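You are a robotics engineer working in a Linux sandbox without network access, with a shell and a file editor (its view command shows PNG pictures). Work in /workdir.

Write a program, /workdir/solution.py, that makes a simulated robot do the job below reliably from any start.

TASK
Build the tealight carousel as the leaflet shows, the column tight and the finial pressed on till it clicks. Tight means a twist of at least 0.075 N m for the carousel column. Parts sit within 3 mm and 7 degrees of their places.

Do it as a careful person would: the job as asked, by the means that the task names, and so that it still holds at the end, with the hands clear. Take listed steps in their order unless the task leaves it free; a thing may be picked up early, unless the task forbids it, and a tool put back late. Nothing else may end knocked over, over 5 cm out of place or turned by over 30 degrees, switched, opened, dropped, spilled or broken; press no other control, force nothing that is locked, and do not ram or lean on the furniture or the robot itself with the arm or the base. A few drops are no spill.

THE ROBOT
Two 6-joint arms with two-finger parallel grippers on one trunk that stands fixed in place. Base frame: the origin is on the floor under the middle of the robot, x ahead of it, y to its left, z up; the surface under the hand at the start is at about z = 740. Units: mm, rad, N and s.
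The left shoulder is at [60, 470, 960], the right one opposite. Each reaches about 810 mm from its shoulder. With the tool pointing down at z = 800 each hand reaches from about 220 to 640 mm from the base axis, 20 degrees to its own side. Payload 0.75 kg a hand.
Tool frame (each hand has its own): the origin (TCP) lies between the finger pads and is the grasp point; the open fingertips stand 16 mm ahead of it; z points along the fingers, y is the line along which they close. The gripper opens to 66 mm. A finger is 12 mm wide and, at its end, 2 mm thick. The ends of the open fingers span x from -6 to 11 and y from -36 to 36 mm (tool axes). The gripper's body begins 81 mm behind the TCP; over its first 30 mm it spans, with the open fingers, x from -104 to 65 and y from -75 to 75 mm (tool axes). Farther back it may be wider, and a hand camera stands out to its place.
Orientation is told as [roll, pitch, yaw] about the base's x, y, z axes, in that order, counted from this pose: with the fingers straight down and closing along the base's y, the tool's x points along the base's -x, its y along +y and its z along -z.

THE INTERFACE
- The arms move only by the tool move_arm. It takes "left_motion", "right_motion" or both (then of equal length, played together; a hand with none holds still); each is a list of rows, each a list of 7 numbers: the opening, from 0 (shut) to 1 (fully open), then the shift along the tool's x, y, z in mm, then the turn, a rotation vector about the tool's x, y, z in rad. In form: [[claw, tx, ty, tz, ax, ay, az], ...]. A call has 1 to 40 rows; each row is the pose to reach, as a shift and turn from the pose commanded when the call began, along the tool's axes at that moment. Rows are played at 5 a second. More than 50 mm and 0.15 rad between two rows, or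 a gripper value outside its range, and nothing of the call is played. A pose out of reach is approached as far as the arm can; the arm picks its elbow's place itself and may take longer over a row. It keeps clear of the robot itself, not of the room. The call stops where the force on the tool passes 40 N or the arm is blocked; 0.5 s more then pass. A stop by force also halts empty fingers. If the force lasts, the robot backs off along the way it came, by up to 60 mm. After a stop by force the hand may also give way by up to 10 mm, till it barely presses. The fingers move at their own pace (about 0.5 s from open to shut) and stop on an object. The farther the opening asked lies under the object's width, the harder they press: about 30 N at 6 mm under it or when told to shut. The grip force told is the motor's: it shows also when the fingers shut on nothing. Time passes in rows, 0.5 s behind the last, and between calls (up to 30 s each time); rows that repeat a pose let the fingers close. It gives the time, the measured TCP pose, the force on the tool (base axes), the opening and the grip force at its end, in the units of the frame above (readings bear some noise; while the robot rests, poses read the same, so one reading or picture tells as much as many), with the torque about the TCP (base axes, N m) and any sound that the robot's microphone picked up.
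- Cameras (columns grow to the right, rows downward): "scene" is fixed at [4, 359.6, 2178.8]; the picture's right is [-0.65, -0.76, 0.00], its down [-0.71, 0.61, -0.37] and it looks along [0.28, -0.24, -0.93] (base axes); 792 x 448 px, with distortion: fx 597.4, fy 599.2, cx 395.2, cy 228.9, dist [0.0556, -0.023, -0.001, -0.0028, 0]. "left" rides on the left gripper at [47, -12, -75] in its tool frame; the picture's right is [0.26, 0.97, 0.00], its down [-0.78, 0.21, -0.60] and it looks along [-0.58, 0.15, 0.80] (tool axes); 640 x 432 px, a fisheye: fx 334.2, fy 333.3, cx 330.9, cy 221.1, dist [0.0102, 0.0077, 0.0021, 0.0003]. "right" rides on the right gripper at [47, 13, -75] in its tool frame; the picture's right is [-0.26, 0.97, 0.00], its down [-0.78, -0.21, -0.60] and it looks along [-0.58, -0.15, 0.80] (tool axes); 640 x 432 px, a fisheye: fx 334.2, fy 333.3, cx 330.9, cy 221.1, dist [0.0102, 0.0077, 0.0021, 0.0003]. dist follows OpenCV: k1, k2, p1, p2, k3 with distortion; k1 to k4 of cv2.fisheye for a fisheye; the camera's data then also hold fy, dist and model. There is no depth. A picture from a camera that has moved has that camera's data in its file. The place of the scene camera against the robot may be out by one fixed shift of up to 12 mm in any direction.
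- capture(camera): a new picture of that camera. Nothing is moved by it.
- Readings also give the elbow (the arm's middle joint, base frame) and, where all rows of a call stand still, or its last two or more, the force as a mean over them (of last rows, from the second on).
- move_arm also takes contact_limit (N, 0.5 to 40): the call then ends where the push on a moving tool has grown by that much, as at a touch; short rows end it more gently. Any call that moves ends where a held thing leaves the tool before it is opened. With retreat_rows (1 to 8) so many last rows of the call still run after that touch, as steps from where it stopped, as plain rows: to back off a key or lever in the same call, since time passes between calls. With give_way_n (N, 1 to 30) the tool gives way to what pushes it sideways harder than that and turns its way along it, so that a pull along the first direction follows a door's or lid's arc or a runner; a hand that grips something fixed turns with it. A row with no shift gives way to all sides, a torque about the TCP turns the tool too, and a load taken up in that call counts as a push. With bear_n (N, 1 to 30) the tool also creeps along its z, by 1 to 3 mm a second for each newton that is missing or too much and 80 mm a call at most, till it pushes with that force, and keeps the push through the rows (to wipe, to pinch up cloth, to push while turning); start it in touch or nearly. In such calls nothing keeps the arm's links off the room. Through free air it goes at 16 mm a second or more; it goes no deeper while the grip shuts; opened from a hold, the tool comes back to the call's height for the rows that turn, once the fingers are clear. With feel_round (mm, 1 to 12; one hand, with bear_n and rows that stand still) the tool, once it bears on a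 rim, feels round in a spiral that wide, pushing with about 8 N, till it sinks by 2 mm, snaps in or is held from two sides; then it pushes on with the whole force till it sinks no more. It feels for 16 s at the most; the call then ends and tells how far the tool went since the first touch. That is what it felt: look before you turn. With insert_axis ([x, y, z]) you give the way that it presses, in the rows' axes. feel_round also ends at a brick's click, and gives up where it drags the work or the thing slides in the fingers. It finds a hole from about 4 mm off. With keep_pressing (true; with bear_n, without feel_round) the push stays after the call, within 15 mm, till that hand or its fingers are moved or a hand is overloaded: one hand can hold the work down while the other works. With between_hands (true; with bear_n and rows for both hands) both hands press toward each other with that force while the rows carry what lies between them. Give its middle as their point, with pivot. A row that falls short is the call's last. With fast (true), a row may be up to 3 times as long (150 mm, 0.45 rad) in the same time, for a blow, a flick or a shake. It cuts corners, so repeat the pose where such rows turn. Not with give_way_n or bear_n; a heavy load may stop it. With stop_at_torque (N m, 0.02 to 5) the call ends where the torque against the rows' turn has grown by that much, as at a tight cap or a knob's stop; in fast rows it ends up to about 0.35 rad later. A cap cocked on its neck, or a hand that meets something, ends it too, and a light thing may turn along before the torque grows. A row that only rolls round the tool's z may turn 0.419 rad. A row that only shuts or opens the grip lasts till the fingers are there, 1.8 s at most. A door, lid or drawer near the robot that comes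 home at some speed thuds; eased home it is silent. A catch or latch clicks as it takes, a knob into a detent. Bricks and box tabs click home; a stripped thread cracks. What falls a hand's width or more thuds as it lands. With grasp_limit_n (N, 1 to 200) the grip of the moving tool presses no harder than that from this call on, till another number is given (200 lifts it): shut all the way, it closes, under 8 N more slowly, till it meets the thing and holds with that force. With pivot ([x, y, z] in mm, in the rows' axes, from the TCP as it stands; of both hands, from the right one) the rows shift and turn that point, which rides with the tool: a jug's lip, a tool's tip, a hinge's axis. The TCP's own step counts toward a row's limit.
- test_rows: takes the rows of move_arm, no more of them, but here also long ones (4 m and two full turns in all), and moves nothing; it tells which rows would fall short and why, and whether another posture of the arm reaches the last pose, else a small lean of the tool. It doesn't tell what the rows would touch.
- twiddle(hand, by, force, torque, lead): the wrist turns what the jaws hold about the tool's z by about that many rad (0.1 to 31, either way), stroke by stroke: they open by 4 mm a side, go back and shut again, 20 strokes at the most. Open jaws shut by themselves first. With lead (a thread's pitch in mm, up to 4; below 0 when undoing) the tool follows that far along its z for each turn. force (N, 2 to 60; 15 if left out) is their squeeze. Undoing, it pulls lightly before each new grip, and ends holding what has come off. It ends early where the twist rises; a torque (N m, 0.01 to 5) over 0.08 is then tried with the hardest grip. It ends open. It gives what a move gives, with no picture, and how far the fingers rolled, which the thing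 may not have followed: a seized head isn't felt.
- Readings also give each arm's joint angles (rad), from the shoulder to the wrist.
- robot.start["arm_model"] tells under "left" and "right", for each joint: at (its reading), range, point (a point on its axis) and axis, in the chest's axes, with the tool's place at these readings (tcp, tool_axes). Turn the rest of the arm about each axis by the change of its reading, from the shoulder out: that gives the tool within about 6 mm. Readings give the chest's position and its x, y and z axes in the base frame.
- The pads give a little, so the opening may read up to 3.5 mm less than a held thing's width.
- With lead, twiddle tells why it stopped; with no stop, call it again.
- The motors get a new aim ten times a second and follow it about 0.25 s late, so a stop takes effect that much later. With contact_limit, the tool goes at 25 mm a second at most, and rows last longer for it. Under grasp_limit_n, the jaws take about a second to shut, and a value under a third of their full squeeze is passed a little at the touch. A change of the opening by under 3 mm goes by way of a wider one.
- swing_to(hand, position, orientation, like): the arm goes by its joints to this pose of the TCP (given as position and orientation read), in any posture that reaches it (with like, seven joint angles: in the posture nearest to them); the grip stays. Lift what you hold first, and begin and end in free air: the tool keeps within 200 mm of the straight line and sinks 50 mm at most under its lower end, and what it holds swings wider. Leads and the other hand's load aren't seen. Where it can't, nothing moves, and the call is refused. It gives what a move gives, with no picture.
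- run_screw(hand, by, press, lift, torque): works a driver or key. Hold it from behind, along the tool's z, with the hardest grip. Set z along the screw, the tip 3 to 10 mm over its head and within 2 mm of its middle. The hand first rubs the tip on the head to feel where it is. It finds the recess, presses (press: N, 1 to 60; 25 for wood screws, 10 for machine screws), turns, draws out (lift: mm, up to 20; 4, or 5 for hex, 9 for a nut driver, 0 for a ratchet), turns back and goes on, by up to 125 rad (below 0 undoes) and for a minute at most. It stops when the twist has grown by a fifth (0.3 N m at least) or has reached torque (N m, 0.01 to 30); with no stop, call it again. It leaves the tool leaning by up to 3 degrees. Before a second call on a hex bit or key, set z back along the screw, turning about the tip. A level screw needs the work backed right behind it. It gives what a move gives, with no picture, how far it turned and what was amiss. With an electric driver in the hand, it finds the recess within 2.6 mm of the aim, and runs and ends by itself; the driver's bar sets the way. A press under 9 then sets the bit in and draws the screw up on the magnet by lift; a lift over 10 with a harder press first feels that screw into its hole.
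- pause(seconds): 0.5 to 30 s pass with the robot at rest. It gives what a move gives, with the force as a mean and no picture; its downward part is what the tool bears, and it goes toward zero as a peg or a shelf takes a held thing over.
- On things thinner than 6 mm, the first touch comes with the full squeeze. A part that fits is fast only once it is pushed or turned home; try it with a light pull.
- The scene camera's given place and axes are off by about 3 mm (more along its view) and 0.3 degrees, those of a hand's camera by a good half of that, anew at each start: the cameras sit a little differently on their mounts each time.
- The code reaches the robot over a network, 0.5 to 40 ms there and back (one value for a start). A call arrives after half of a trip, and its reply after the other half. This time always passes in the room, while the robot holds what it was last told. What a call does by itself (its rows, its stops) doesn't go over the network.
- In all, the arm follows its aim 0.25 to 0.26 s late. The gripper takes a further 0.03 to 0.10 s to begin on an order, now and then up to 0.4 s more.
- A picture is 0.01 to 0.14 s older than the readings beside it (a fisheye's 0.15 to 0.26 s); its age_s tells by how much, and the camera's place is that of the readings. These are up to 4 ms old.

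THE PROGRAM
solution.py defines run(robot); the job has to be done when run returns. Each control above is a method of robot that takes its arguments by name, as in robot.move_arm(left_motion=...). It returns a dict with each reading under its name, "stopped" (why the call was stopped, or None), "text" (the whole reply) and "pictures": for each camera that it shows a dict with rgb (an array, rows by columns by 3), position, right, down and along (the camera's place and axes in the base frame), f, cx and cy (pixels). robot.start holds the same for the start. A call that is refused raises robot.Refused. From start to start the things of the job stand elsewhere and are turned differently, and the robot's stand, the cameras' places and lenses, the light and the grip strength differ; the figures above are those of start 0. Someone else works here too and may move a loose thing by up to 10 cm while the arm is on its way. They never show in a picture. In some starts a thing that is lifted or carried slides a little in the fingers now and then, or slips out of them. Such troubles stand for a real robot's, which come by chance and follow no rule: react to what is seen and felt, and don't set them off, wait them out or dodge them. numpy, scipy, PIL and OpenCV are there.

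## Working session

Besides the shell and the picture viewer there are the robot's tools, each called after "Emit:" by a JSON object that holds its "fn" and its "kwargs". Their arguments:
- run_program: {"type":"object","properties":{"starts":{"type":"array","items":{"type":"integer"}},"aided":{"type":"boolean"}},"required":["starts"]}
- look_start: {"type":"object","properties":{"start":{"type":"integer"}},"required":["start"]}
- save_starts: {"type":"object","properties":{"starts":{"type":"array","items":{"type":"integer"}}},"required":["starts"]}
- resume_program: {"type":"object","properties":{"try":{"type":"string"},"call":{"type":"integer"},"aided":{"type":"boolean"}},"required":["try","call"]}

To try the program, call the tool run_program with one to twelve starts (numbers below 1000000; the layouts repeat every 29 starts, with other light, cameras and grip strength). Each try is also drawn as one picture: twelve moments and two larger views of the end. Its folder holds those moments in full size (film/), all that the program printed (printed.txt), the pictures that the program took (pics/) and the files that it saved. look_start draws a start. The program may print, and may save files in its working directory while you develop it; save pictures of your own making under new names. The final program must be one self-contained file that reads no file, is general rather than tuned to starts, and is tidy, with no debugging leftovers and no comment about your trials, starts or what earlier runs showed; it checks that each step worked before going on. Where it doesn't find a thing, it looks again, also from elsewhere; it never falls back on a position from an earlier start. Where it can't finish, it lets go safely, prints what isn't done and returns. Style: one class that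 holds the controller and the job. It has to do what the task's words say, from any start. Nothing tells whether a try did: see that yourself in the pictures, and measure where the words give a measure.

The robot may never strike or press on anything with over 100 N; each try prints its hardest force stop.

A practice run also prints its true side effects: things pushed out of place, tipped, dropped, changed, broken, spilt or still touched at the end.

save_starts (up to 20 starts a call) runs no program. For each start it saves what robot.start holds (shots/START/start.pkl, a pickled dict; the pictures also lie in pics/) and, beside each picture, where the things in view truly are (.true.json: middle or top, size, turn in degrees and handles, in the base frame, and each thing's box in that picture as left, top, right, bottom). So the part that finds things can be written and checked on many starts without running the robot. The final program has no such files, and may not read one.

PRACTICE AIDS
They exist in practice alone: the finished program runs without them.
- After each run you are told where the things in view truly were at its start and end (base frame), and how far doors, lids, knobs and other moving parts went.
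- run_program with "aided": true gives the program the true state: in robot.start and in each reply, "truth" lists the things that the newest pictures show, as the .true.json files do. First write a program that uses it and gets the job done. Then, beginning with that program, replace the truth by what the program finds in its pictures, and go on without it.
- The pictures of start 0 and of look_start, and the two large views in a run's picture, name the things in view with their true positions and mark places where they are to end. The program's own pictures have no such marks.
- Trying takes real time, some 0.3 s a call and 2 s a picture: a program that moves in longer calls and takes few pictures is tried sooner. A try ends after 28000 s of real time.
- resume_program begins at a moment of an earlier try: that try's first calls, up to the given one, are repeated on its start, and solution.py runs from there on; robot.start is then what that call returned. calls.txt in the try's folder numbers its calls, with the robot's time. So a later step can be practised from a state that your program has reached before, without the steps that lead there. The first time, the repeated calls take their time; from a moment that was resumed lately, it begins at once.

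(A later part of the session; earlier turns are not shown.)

View /workdir/v/a.png

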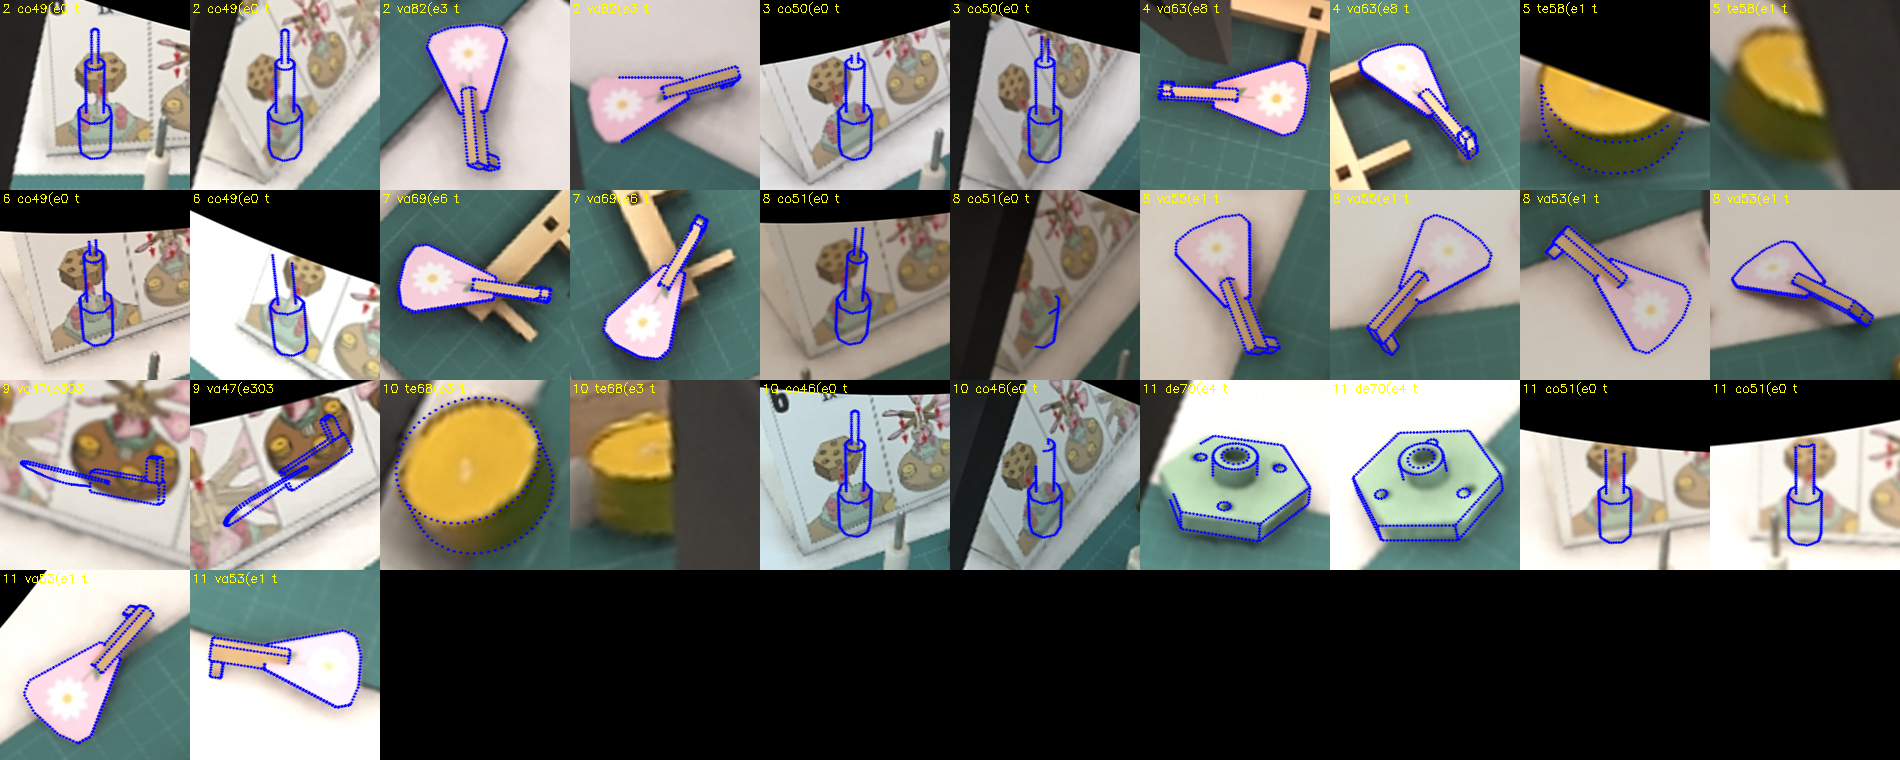

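```bash
cd /workdir && ls && wc -l src/*.py && cat build.sh && cat src/a_head.py
```

```text
__pycache__
an1.py
an10.py
an2.py
an3.py
an4.py
an5.py
an6.py
an7.py
an7b.py
an8.py
an9.py
build.sh
cal.pkl
dev.py
exp.py
grid.py
kin.py
mont.py
om.py
pics
plot.py
runs
shots
shp.py
sol.py
solution.py
src
start0
t1.py
t2.py
t3.py
t4.py
t5.py
t6.py
v
views0.pkl
vp.pkl
vw.py
  318 src/a_head.py
  168 src/b1_shapes.py
   53 src/b2_parts.py
   30 src/b3_sight.py
  146 src/b3x_colour.py
  106 src/b4_reach.py
  225 src/c_ctrl.py
  109 src/cf_find.py
  148 src/d_plan.py
 1303 total
cd /workdir; cat $(LC_ALL=C ls src/*.py) > sol.py
"""Builds the tealight carousel of the leaflet.

All places are in mm in a frame that is parallel to the robot's base frame and
pinned to the cutting mat, whose printed grid tells each hand camera where it
truly is. Poses are 4 x 4 matrices.
"""
from types import SimpleNamespace as Record

import cv2
import numpy as np
from scipy.spatial import ConvexHull, cKDTree
from scipy.spatial.transform import Rotation

cv2.setNumThreads(1)

# ------------------------------------------------------------------ the robot
HANDS = ('left', 'right')
SIDE = {'left': 1, 'right': -1}
OTHER = {'left': 'right', 'right': 'left'}
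SHOULDER = {h: np.array([60.0, 470.0 * SIDE[h], 960.0]) for h in HANDS}
UPPER_ARM = np.array([60.0, 0.0, 300.0])
FOREARM = 300.0
HAND_LENGTH = 199.7
JOINT_LOW = np.array([-3.05, -1.81, 0.03, -3.05, -1.83, -3.05])
JOINT_HIGH = np.array([3.05, 1.22, 3.10, 3.05, 2.19, 3.05])
FULL_OPENING = 66.0
DOWN = np.diag([-1.0, 1.0, -1.0])
UP = np.array([0.0, 0.0, 1.0])
# How far a joint rests from its aim, in rad: a fixed part and a part per N m of weight.
SAG = np.array([[0, -1.2, -4.2, 0, 0.5, 0], [0, -2.67, -1.8, -14.8, -9.5, 0]]) / 1000
STICTION = np.array([[4.0, 0.5, 7.5, 1.8, 2.0, 5.5], [0, 1.75, 0, 0, 0, 0]]) / 1000
# Spread of the unknowns that take an arm's readings to its camera's true pose: joint
# zeros, joint play, bending, the shoulder's shift and tilt, the camera's shift and turn.
ARM_SPREAD = np.r_[.02, .015, .015, .06, .06, .07, [.0012] * 6, .0003, .002, .004, .004,
                   10, 10, 4, .008, .008, [1.0] * 3, [.004] * 3]
PLAY = slice(6, 12)

# ------------------------------------------------------------------- the room
TABLE_Z = 740.0
MAT_Z = 748.0
MAT_HALF = np.array([174.0, 390.0])
GRID = 20.0


class Trouble(Exception):
    """A step that did not work."""


# ------------------------------------------------------------------- geometry
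def unit(v):
    v = np.asarray(v, float)
    return v / (np.linalg.norm(v, axis=-1, keepdims=True) + 1e-12)


def rot_x(a):
    c, s = np.cos(a), np.sin(a)
    return np.array([[1, 0, 0], [0, c, -s], [0, s, c]])


def rot_y(a):
    c, s = np.cos(a), np.sin(a)
    return np.array([[c, 0, s], [0, 1, 0], [-s, 0, c]])


def rot_z(a):
    c, s = np.cos(a), np.sin(a)
    return np.array([[c, -s, 0], [s, c, 0], [0, 0, 1]])


def turn_by(vector):
    return cv2.Rodrigues(np.asarray(vector, float))[0]


def turn_of(matrix):
    return Rotation.from_matrix(matrix).as_rotvec()


def frame(rotation=np.eye(3), place=(0, 0, 0)):
    pose = np.eye(4)
    pose[:3, :3], pose[:3, 3] = rotation, place
    return pose


def shift(x=0.0, y=0.0, z=0.0):
    return frame(place=(x, y, z))


def inverse(pose):
    return frame(pose[:3, :3].T, -pose[:3, :3].T @ pose[:3, 3])


def carry(pose, points):
    return np.asarray(points, float) @ pose[:3, :3].T + pose[:3, 3]


def difference(pose, origin):
    """The shift and turn, in the axes of the room, that take origin to pose."""
    return np.r_[pose[:3, 3] - origin[:3, 3], turn_of(pose[:3, :3] @ origin[:3, :3].T)]


def nudged(pose, step):
    return frame(turn_by(step[3:]) @ pose[:3, :3], pose[:3, 3] + step[:3])


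def wrap(value, period=2 * np.pi):
    return (value + period / 2) % period - period / 2


def axes_from(right, down, along):
    u, _, vt = np.linalg.svd(np.array([right, down, along], float).T)
    return u @ vt


MOUNT = {h: frame(axes_from([.256 * s, .9667, 0], [-.7762, .2056 * s, -.5962],
                            [-.5763, .1527 * s, .8028]), [47.1, -12.55 * s, -75.7 + .5 * s])
         for h, s in SIDE.items()}


def arm_chain(hand, q):
    """The tool's pose, and a point on each joint's axis and that axis, at joint angles q."""
    waist = rot_z(q[0])
    upper = waist @ rot_y(q[1])
    fore = upper @ rot_y(q[2])
    rolled = fore @ rot_z(q[3])
    tool = rolled @ rot_y(q[4]) @ rot_z(q[5])
    shoulder = SHOULDER[hand]
    elbow = shoulder + upper @ UPPER_ARM
    wrist = elbow + fore[:, 2] * FOREARM
    return (frame(tool, wrist + tool[:, 2] * HAND_LENGTH),
            np.array([shoulder, shoulder, elbow, elbow, wrist, wrist]),
            np.array([UP, upper[:, 1], fore[:, 1], fore[:, 2], rolled[:, 1], tool[:, 2]]))


def arm_pose(hand, q):
    return arm_chain(hand, q)[0]


def arm_joints(hand, pose, near=None):
    """Joint angles for a tool pose, None out of reach; the wrist is bent as in near."""
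    wrist = pose[:3, 3] - pose[:3, 2] * HAND_LENGTH - SHOULDER[hand]
    upper, crank = np.linalg.norm(UPPER_ARM), np.arctan2(UPPER_ARM[0], UPPER_ARM[2])
    cosine = (wrist @ wrist - upper ** 2 - FOREARM ** 2) / (2 * upper * FOREARM)
    if abs(cosine) > 1:
        return None
    bend = np.arccos(cosine)
    waist = np.arctan2(wrist[1], wrist[0])
    lift = (np.arctan2(np.hypot(wrist[0], wrist[1]), wrist[2]) - crank
            - np.arctan2(FOREARM * np.sin(bend), upper + FOREARM * cosine))
    m = (rot_z(waist) @ rot_y(lift + bend + crank)).T @ pose[:3, :3]
    options = [np.array([waist, lift, bend + crank, np.arctan2(s * m[1, 2], s * m[0, 2]),
                         s * np.arccos(np.clip(m[2, 2], -1, 1)),
                         np.arctan2(s * m[2, 1], -s * m[2, 0])]) for s in (1, -1)]
    if near is None:
        return options[0]
    best = min(options, key=lambda q: abs(wrap(q[3] - near[3])))
    return near + wrap(best - near)


def weight_torques(hand, q):
    """Roughly what the arm's own weight asks of each joint, in N m."""
    tool, points, axes = arm_chain(hand, q)
    centres = np.array([(points[0] + points[2]) / 2, (points[2] + points[4]) / 2,
                        points[4] + 80 * tool[:3, 2]])
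    mass = np.array([[.8, .6, .9]] * 2 + [[0, .6, .9]] * 2 + [[0, 0, .9], [0, 0, 0]])
    lever = mass @ centres - mass.sum(1)[:, None] * points
    return (lever[:, 0] * axes[:, 1] - lever[:, 1] * axes[:, 0]) * 9.81e-3


def camera_pose(hand, q, errors):
    """Where a hand's camera truly is at the joint readings q, given the arm's errors."""
    bent = q + errors[:6] + errors[PLAY]
    bent[1:5] += errors[12:16] * weight_torques(hand, q)[1:5]
    pose = arm_pose(hand, bent) @ shift(*errors[21:24]) @ MOUNT[hand]
    tilt = turn_by([errors[19], errors[20], 0])
    return frame(tilt @ pose[:3, :3] @ turn_by(errors[24:27]),
                 SHOULDER[hand] + errors[16:19] + tilt @ (pose[:3, 3] - SHOULDER[hand]))


# -------------------------------------------------------------------- cameras
def project(view, points):
    """Pixels of points of the room."""
    return through_lens(view, (np.asarray(points, float) - view.pose[:3, 3]) @ view.pose[:3, :3])


def through_lens(view, local):
    """Pixels of points given in the camera's axes."""
    x, y, z, k = local[..., 0], local[..., 1], local[..., 2], view.dist.tolist()
    if view.fisheye:
        radius = np.hypot(x, y) + 1e-9
        angle = np.arctan2(radius, z)
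        square = angle * angle
        scale = angle * (1 + square * (k[0] + square * (k[1] + square * (k[2] + square * k[3]))))
        flat = np.stack([x, y], -1) * (scale / radius)[..., None]
    else:
        x, y = x / z, y / z
        square = x * x + y * y
        scale = 1 + square * (k[0] + square * (k[1] + square * k[4]))
        flat = np.stack([x * scale + 2 * k[2] * x * y + k[3] * (square + 2 * x * x),
                         y * scale + 2 * k[3] * x * y + k[2] * (square + 2 * y * y)], -1)
    return flat * view.focal.astype(flat.dtype) + view.centre.astype(flat.dtype)


def camera_rays(view, pixels):
    """Unit rays through pixels, in the camera's axes."""
    flat, k = (np.asarray(pixels, float) - view.centre) / view.focal, view.dist
    if not view.fisheye:
        flat = cv2.undistortPoints(flat.reshape(-1, 1, 2), np.eye(3), k).reshape(flat.shape)
        return unit(np.concatenate([flat, np.ones_like(flat[..., :1])], -1))
    angle = seen = np.linalg.norm(flat, axis=-1, keepdims=True) + 1e-9
    for _ in range(4):
        square = angle * angle
        angle = seen / (1 + square * (k[0] + square * (k[1] + square * (k[2] + square * k[3]))))
    return np.concatenate([flat * np.sin(angle) / seen, np.cos(angle)], -1)


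def on_level(view, pixels, z):
    """Where the rays through pixels meet the height z."""
    rays = camera_rays(view, pixels) @ view.pose[:3, :3].T
    return view.pose[:3, 3] + rays * (z - view.pose[2, 3]) / np.minimum(rays[..., 2:], -1e-3)


def make_view(picture):
    return Record(rgb=picture['rgb'], screens=[],
                  dist=np.array(picture['dist'], float),
                  fisheye=picture['model'] == 'fisheye',
                  focal=np.array([picture['f'], picture['fy']]),
                  centre=np.array([picture['cx'], picture['cy']]),
                  pose=frame(axes_from(picture['right'], picture['down'], picture['along']),
                             picture['position']))


def mat_pixels(rgb):
    red, green, blue = cv2.split(cv2.GaussianBlur(rgb.astype(np.float32), (0, 0), 1.0))
    return ((green > red * 1.12 + 2) & (blue > red * 1.1 + 1) & (green > blue * .85)
            & (blue > green * .8) & (green > 25))


def grid_points(view):
    """Pixels on the mat's printed lines, with each line's normal and strength."""
    mask = cv2.morphologyEx(mat_pixels(view.rgb).astype(np.uint8), cv2.MORPH_CLOSE, np.ones((3, 3)))
    mask = cv2.erode(mask, np.ones((9, 9))) > 0
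    if mask.sum() < 2000:
        return np.zeros((0, 2)), np.zeros((0, 2)), np.zeros(0)
    light = cv2.GaussianBlur(np.log(view.rgb.sum(2, dtype=np.float32) + 20), (0, 0), 1.3)
    dx, dy = cv2.Sobel(light, -1, 1, 0, ksize=1) / 2, cv2.Sobel(light, -1, 0, 1, ksize=1) / 2
    xx, yy = cv2.Sobel(light, -1, 2, 0, ksize=1), cv2.Sobel(light, -1, 0, 2, ksize=1)
    xy = cv2.Sobel(dx, -1, 0, 1, ksize=1) / 2
    ridge = np.maximum(np.hypot((xx - yy) / 2, xy) - (xx + yy) / 2, 0)
    angle = .5 * np.arctan2(cv2.GaussianBlur(-2 * xy * ridge, (0, 0), 1.5),
                            cv2.GaussianBlur((yy - xx) * ridge, (0, 0), 1.5))
    nx, ny = np.cos(angle), np.sin(angle)
    curve = xx * nx * nx + 2 * xy * nx * ny + yy * ny * ny
    offset = -(dx * nx + dy * ny) / np.minimum(curve, -1e-6)
    noise = np.median(np.abs(xx + yy)[mask]) + 1e-5
    keep = (mask & (curve < -max(2 * noise, .002))
            & (np.abs(offset * nx) <= .5) & (np.abs(offset * ny) <= .5))
    rows, columns = np.nonzero(keep)
    normals = np.c_[nx[keep], ny[keep]]
    return np.c_[columns, rows] + normals * offset[keep][:, None], normals, -curve[keep] / noise


def pose_from_grid(view, mat, rough):
    """The camera's pose by the mat's grid, in the cell nearest to view.pose, with its
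    covariance; None where too little of the grid shows. rough: view.pose may be far off."""
    pixels, normals, strength = grid_points(view)
    if len(pixels) < 250:
        return None
    rays = camera_rays(view, pixels)
    planes = unit(np.cross(rays, camera_rays(view, pixels + normals[:, ::-1] * [-1, 1])))
    rotation, place = view.pose[:3, :3], view.pose[:3, 3].copy()
    for scale in (.15, .12, .08, .05, .04, .03, .03) if rough else ():
        normal = planes @ rotation.T
        line = np.eye(3)[np.abs(normal[:, :2]).argmin(1)]
        miss, slope = (normal * line).sum(1), np.cross(normal, line)
        weighted = slope.T * np.minimum(strength, 8) / (1 + (miss / scale) ** 2) ** 2
        rotation = turn_by(-np.linalg.solve(weighted @ slope + 5 * np.eye(3), weighted @ miss)) @ rotation
    normal = np.abs(planes @ rotation.T)[:, :2]
    keep = (normal.min(1) < .2) & (rays @ rotation[2] < -.3)
    if keep.sum() < 250:
        return None
    rays, across = rays[keep], normal[keep].argmax(1)
    index = np.arange(len(rays))
    ray = rays @ rotation.T
    heights = place[2] - MAT_Z + (np.arange(-20, 20, .5) if rough else np.arange(-3, 3.1, .5))
    waves = np.exp(2j * np.pi / GRID * np.outer(heights, ray[index, across] / -ray[:, 2]))
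    sums = waves @ (np.eye(2)[across] * (np.minimum(strength[keep], 8) * ray[:, 2] ** 2)[:, None])
    best = np.abs(sums).sum(1).argmax()
    place += np.r_[wrap(mat - np.angle(sums[best]) * GRID / (2 * np.pi) - place[:2], GRID),
                   MAT_Z + heights[best] - place[2]]
    for scale in (6, 4, 3, 2, 1.5, 1, .7, .7):
        ray = rays @ rotation.T
        reach = ray * ((MAT_Z - place[2]) / ray[:, 2:])
        gradient = np.eye(3)[across]
        gradient[:, 2] = -ray[index, across] / ray[:, 2]
        per_mm = view.focal[0] / np.linalg.norm(reach, axis=1) / np.linalg.norm(gradient, axis=1)
        miss = wrap((place + reach)[index, across] - mat[across], GRID) * per_mm
        slope = np.c_[gradient, np.cross(reach, gradient)] * per_mm[:, None]
        weighted = slope.T / (1 + (miss / scale) ** 2) ** 2
        information = weighted @ slope + np.diag([1e-3] * 3 + [10] * 3)
        step = -np.linalg.solve(information, weighted @ miss)
        place, rotation = place + step[:3], turn_by(step[3:]) @ rotation
    if np.mean(np.abs(miss) < .7) < .7:
        return None
    place[:2] = view.pose[:2, 3] + wrap(place[:2] - view.pose[:2, 3], GRID)
    return frame(rotation, place), np.linalg.inv(information)


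def cell_from_outline(view, mat):
    """The whole cells by which view.pose has to move for the mat's outline to fit the picture."""
    teal = cv2.erode(mat_pixels(view.rgb).astype(np.uint8), np.ones((3, 3)))[::3, ::3] > 0
    rgb = view.rgb[::3, ::3].astype(float)
    white = (rgb.min(2) > 1.3 * np.median(rgb[teal][:, 1])) & (rgb.min(2) > .8 * rgb.max(2))
    inner, outer = (on_level(view, np.argwhere(m)[:, ::-1] * 3, MAT_Z)[:, :2] - mat
                    for m in (teal, white))
    steps = GRID * np.array([(i, j) for i in range(-2, 3) for j in range(-2, 3)])
    wrong = [(np.abs(inner + s) > MAT_HALF).any(1).sum() + (np.abs(outer + s) < MAT_HALF).all(1).sum()
             + .5 * np.linalg.norm(s) for s in steps]
    return steps[np.argmin(wrong)]
```

```bash
cd /workdir && cat src/b1_shapes.py src/b2_parts.py src/b3_sight.py
```

```text
# --------------------------------------------------------------------- shapes
TONES = np.array([[.233, 1, .35], [.233, -1, .35], [.233, 0, -.7]])


def ring(radius, z, sides, phase=0.0, centre=(0, 0)):
    angles = phase + np.arange(sides) * 2 * np.pi / sides
    return np.c_[centre[0] + radius * np.cos(angles), centre[1] + radius * np.sin(angles), np.full(sides, z)]


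def lathe(profile, sides=24, phase=0.0, centre=(0, 0)):
    """The corners of a turned body, from pairs of radius and height."""
    return np.vstack([ring(r, z, sides, phase, centre) for r, z in profile])


def box(xs, ys, zs):
    return np.array([(x, y, z) for x in xs for y in ys for z in zs], float)


def make_shape(solids, rims=(), spacing=2.0):
    """A thing made of convex solids, each its corners and its colour, and of the rims of
    holes in its upper faces. Holds points along its edges and over its skin."""
    planes, edges, skin = [], [], []
    for number, (corners, colour) in enumerate(solids):
        hull = ConvexHull(corners)
        planes.append(np.unique(hull.equations.round(5), axis=0))
        for face, neighbours in enumerate(hull.neighbors):
            a, b, c = corners[hull.simplices[face]]
            normal = hull.equations[face, :3]
            for other in neighbours[neighbours > face]:
                if normal @ hull.equations[other, :3] < .9999:
                    ends = corners[np.intersect1d(hull.simplices[face], hull.simplices[other])]
                    edges.append((*ends, normal, hull.equations[other, :3], number))
            skin.append((a, b, c, normal, [number, colour, np.linalg.norm(np.cross(b - a, c - a)) / 2]))
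    for rim in rims:
        edges += [(a, b, UP, UP, -1) for a, b in zip(rim, np.roll(rim, -1, 0))]
    start, end, first, second, owner = map(np.array, zip(*edges))
    counts = np.maximum(np.round(np.linalg.norm(end - start, axis=1) / spacing), 1).astype(int)
    edge = np.repeat(np.arange(len(counts)), counts)
    share = np.concatenate([(np.arange(n) + .5) / n for n in counts])[:, None]
    shape = Record(planes=planes, corners=np.vstack([c for c, _ in solids]),
                   points=start[edge] + (end - start)[edge] * share, along=unit(end - start)[edge],
                   first=first[edge], second=second[edge], owner=owner[edge])
    shape.sharp = ((shape.first * shape.second).sum(1) < .6) | (shape.owner < 0)
    a, b, c, normal, facts = map(np.array, zip(*skin))
    area = np.cumsum(facts[:, 2])
    count = int(min(area[-1] / 4, 1500))
    face = np.searchsorted(area, (np.arange(count) + .5) * area[-1] / count)
    u, v = (np.arange(count)[:, None] * [.7548777, .5698403] % 1).T[:, :, None]
    u, v = np.where(u + v > 1, 1 - u, u), np.where(u + v > 1, 1 - v, v)
    points = a[face] + (b - a)[face] * u + (c - a)[face] * v
    outside = depth_inside(shape, points + .2 * normal[face]) < 0
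    shape.skin, shape.normals = points[outside], normal[face][outside]
    shape.colours, shape.patch = facts[face, 1][outside].astype(int), area[-1] / count
    shape.hull = np.vstack([shape.points[shape.sharp], shape.skin[::2]])
    shape.middle = (shape.corners.min(0) + shape.corners.max(0)) / 2
    shape.radius = np.linalg.norm(shape.corners - shape.middle, axis=1).max()
    return shape


def depth_inside(shape, points):
    """How deep points, in the shape's own frame, lie in it; below 0 outside."""
    return -np.min([(points @ p[:, :3].T + p[:, 3]).max(-1) for p in shape.planes], axis=0)


def hidden_by(shape, eye, points, margin=-.15):
    """Which points the shape, grown by margin, hides from the eye (all in its own frame)."""
    hidden = np.zeros(len(points), bool)
    for planes in shape.planes:
        at_eye = planes[:, :3] @ eye + planes[:, 3] - margin
        rate = (points - eye) @ planes[:, :3].T
        crossing = -at_eye / np.where(np.abs(rate) < 1e-9, 1e-9, rate)
        enters = np.where(rate < 0, crossing, 0).max(1)
        hidden |= np.maximum(enters, 0) < np.where(rate >= 0, crossing, 1).min(1, initial=1)
    return hidden


def in_sight(view, points, screens=()):
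    """Which points of the room the view shows, given screens: pairs of shape and pose."""
    pixels = project(view, points)
    eye = view.pose[:3, 3]
    shown = ((pixels > 4) & (pixels < np.array(view.rgb.shape[1::-1]) - 5)).all(1)
    shown &= (points - eye) @ view.pose[:3, 2] > 5
    for shape, pose in list(screens) + view.screens:
        back = inverse(pose)
        centre = carry(pose, shape.middle) - eye
        rays = points - eye
        share = np.clip(rays @ centre / (rays * rays).sum(1), 0, 1)
        near = shown & (np.linalg.norm(rays * share[:, None] - centre, axis=1) < shape.radius + 2)
        if near.any():
            shown[near] = ~hidden_by(shape, carry(back, eye), carry(back, points[near]), .7)
    return shown


def visible_edges(view, shape, pose, screens=()):
    """Indices of the shape's edge points that the view shows as outline or crease."""
    eye = carry(inverse(pose), view.pose[:3, 3])
    towards = eye - shape.points
    first, second = (towards * shape.first).sum(1) > 0, (towards * shape.second).sum(1) > 0
    index = np.flatnonzero((first != second) | (first & shape.sharp))
    lifted = shape.points[index] + .3 * unit(shape.first[index] + shape.second[index])
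    index = index[~hidden_by(shape, eye, lifted)]
    return index[in_sight(view, carry(pose, shape.points[index]), screens)]


def sample(image, pixels):
    flat = pixels.reshape(-1, pixels.shape[-2], 2).astype(np.float32)
    values = cv2.remap(image, flat[..., 0], flat[..., 1], cv2.INTER_LINEAR, borderMode=cv2.BORDER_REPLICATE)
    return values.reshape(pixels.shape[:-1] + image.shape[2:])


def edge_frames(view, points, along):
    """The pixels of points on edges, the edges' normals in the picture, and by how many
    pixels an edge moves along its normal for each mm that its point moves."""
    pixels = project(view, points + np.vstack([np.zeros(3), .1 * np.eye(3)])[:, None])
    moves = (pixels[1:] - pixels[0]) * 10
    normal = unit(np.einsum('ank,na->nk', moves, along))[:, ::-1] * [-1, 1]
    return pixels[0], normal, np.einsum('ank,nk->na', moves, normal)


def match_edges(view, points, along, reach):
    """Looks up to reach pixels to either side of model edges for edges in the picture. Gives
    how far off they lie, how clear they are, and how that offset grows as the points move."""
    pixels, normal, slope = edge_frames(view, points, along)
    tangent = normal[:, ::-1] * [1, -1]
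    steps = np.arange(-reach - 2, reach + 2.1, .5)
    across = pixels[:, None] + normal[:, None] * steps[:, None]
    colour = sum(sample(view.rgb, across + tangent[:, None] * d) @ TONES for d in (-1.2, 0, 1.2)) / 3
    change = np.linalg.norm(colour[:, 6:] + colour[:, 5:-1] - colour[:, 1:-5] - colour[:, :-6], axis=2) / 2
    offsets, inner = steps[4:-4], change[:, 1:-1]
    peaks = (inner >= change[:, :-2]) & (inner > change[:, 2:])
    best = (peaks * np.minimum(inner, 1.5 * np.sqrt(10 * inner)) * np.exp(-(offsets / reach) ** 2)).argmax(1)
    rows = np.arange(len(points))
    before, at, after = (change[rows, best + i] for i in range(3))
    fine = np.clip(.5 * (before - after) / np.minimum(before - 2 * at + after, -1e-6), -.5, .5)
    clarity = peaks[rows, best] * np.clip((at - 3) / 12, 0, 1)
    return offsets[best] + .5 * fine, clarity, slope


def fit_edges(sightings, shape, pose, spread, reaches=(6, 4, 3, 2, 2), screens=(), anchor=None):
    """Moves a pose till the shape's edges lie on those of the views. spread tells how far, in
    its own axes, it may shift and turn from anchor. Gives the pose, the share of the edges
    that were found, and the number that were looked for."""
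    anchor = pose if anchor is None else anchor
    axes = np.kron(np.eye(2), anchor[:3, :3])
    stiffness = axes @ np.diag(1 / np.square(spread)) @ axes.T
    agreement, total = 0.0, 0
    for reach in reaches:
        found = []
        for view in sightings:
            index = visible_edges(view, shape, pose, screens)
            if len(index):
                points = carry(pose, shape.points[index])
                offset, clarity, slope = match_edges(view, points, shape.along[index] @ pose[:3, :3].T, reach)
                found.append(np.c_[slope, np.cross(points - pose[:3, 3], slope), offset, clarity])
        if not found:
            return pose, 0.0, 0
        found = np.vstack(found)
        slopes, offset, clarity = found[:, :6], found[:, 6], found[:, 7]
        drift, step = difference(pose, anchor), np.zeros(6)
        for scale in (reach, reach / 2, reach / 3, reach / 3):
            weighted = slopes.T * clarity / (1 + ((offset - slopes @ step) / scale) ** 2) ** 2 * .5
            step = np.linalg.solve(weighted @ slopes + stiffness, weighted @ offset - stiffness @ drift)
        pose = nudged(pose, step)
        total = len(offset)
        agreement = np.mean(np.minimum(2 * clarity, 1) * (np.abs(offset - slopes @ step) < 1))
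    return pose, agreement, total


# ---------------------------------------------------------- the kit and the hand
ANY, WOOD, PINK, RED, YELLOW, MINT, GREY, BRASS, TEAL, WHITE = range(10)
BASE_TOP, RING_TOP, STUD_TOP = 22.0, 27.0, 33.0
RINGS = ring(64, BASE_TOP, 4, np.pi / 4)
DECK_HOLES = ring(27, 12, 3)
HUB_HOLES = ring(19, 20, 6)
FOOT_TOP, SHAFT_TOP, PIN_TOP = 42.0, 90.0, 120.0


def prism(across_flats, height, sides):
    radius = across_flats / 2 / np.cos(np.pi / sides)
    return lathe([(radius, 0), (radius, height)], sides, np.pi / sides)


def square_hole(centre, yaw, side):
    return ring(side / 2 ** .5, centre[2], 4, yaw + np.pi / 4, centre)


BLADE = carry(frame(rot_x(.49), [0, 0, 7]), [(x, side * y, z) for side in (-1, 1) for z in (-.7, .7)
                                             for x, y in ((28, 8), (74, 25), (82, 22), (86, 10))])
SHAPES = {
    'base': make_shape(
        [(lathe([(90, 0), (90, 19), (87, BASE_TOP)], 48), WOOD), (lathe([(3.8, BASE_TOP), (3.8, 32.5)], 12), ANY)],
        [ring(21.8, RING_TOP, 32, 0, centre) for centre in RINGS], 3),
    'tealight': make_shape([(lathe([(18.9, 0), (18.9, 15.5)], 32), YELLOW)]),
    'column': make_shape([(prism(25, 41.3, 8), GREY), (lathe([(7, 41), (7, SHAFT_TOP)]), GREY),
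                          (lathe([(2.45, SHAFT_TOP), (2.45, 118.6), (1.5, 119.6)], 12), ANY)]),
    'deck': make_shape([(prism(73.8, 12, 6), MINT), (lathe([(12.4, 12), (12.4, 26)]), MINT)],
                       [ring(3.5, 12, 12, 0, centre) for centre in DECK_HOLES] + [ring(7.6, 26, 16)]),
    'tulip': make_shape([(lathe([(2, 0), (2.95, 1), (2.95, 9)], 12), ANY), (lathe([(5.9, 9), (7.5, 20.8)]), RED),
                         (lathe([(1.7, 20.8), (1.7, 27)], 8), ANY),
                         (lathe([(6, 27), (7.5, 32), (5.2, 39)]), RED)], spacing=1.5),
    'hub': make_shape([(prism(53.9, 20, 6), WOOD)],
                      [square_hole(centre, k * np.pi / 3, 7.6) for k, centre in enumerate(HUB_HOLES)]
                      + [ring(4, 20, 16)]),
    'vane': make_shape([(box((-4.9, 41.8), (-3.35, 3.35), (0, 12.8)), WOOD),
                        (np.vstack([box((-3.4, 3.4), (-3.35, 3.35), (-12.8, 0)),
                                    box((-2.6, 2.6), (-2.6, 2.6), (-13.9,))]), WOOD), (BLADE, PINK)]),
    'finial': make_shape([(lathe([(8.4, 0), (8.4, 21), (5.2, 25.7), (.8, 28.5)]), BRASS)], spacing=1.5),
    'vane rack': make_shape([(box((-10, 10), (-75, 75), (0, 18)), WOOD)]
                            + [(box((10, 41), (y - 3.5, y + 3.5), (0, 18)), WOOD) for y in (-60, 0, 60)], spacing=3),
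    'tulip rack': make_shape([(box((-11, 11), (-64, 64), (0, 12)), WOOD)], spacing=3),
}

# The finger on the tool's +y side, as it is when the hand is shut.
FINGER = np.vstack([box((-1.5, 9), (0, 2.3), (16,)), box((-23, 18), (3, 20), (-26,)),
                    box((-33, 28), (3, 33), (-48,)), box((-27, 20), (3, 33), (-72,))])
# The stretches of its outline that its own camera sees against the room.
FINGER_OUTLINE = np.array([[(-.95, .04, 16), (-15.6, 3.96, -26)], [(8.83, 2.34, 16), (17.4, 19.8, -26)],
                           [(-.95, .04, 16), (8.83, .04, 16)]])
FINGERS = {side: make_shape([(FINGER * [1, side, 1], ANY)]) for side in (1, -1)}


# ---------------------------------------------------------------------- sight
def mount_from_fingers(views, hand):
    """Where a camera truly sits on its hand, by the outline of the dark fingers in its views."""
    share = ((np.arange(20) + .7) / 20.4)[:, None, None]
    stretch = FINGER_OUTLINE[:, 1] - FINGER_OUTLINE[:, 0]
    outline = (FINGER_OUTLINE[:, 0] + stretch * share).reshape(-1, 3)
    along = np.tile(unit(stretch), (len(share), 1))
    offset = np.zeros(3)
    for reach in (20, 15, 10, 6, 4, 3, 3):
        information, pull = np.eye(3) / 4, -offset / 4
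        for view, side in ((view, side) for view in views for side in (1, -1)):
            camera = Record(**{**vars(view), 'pose': shift(*offset) @ MOUNT[hand]})
            points = (outline + [0, view.width / 2, 0]) * [1, side, 1]
            pixels, normal, slope = edge_frames(camera, points, along * [1, side, 1])
            inside = project(camera, [3, side * (view.width / 2 + 3), 5])
            outward = np.sign(((pixels - inside) * normal).sum(1))[:, None]
            steps = np.arange(-reach - 3, reach + 3.1, .5)
            light = 10 + sample(view.rgb.max(2).astype(np.float32),
                                pixels[:, None] + (normal * outward)[:, None] * steps[:, None])
            start = (np.log(light[:, 6:-2] / light[:, 2:-6]) / np.sqrt(light[:, 2:-6])).argmax(1)
            rise = np.take_along_axis(light, start[:, None] + np.arange(9), 1)
            bright = np.clip((rise - rise[:, :1]) / (rise[:, 8:] - rise[:, :1] + 1e-3), 0, 1).sum(1)
            miss = steps[start + 8] - (bright - .5) / 2
            weighted = (-slope * outward).T * (np.clip(2 * np.log(rise[:, 8] / rise[:, 0]), 0, 1)
                                               / (1 + (2 * miss / reach) ** 2) ** 2)
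            information, pull = information - weighted @ (slope * outward), pull + weighted @ miss
        offset = offset + np.linalg.solve(information, pull)
    return shift(*offset) @ MOUNT[hand]
```

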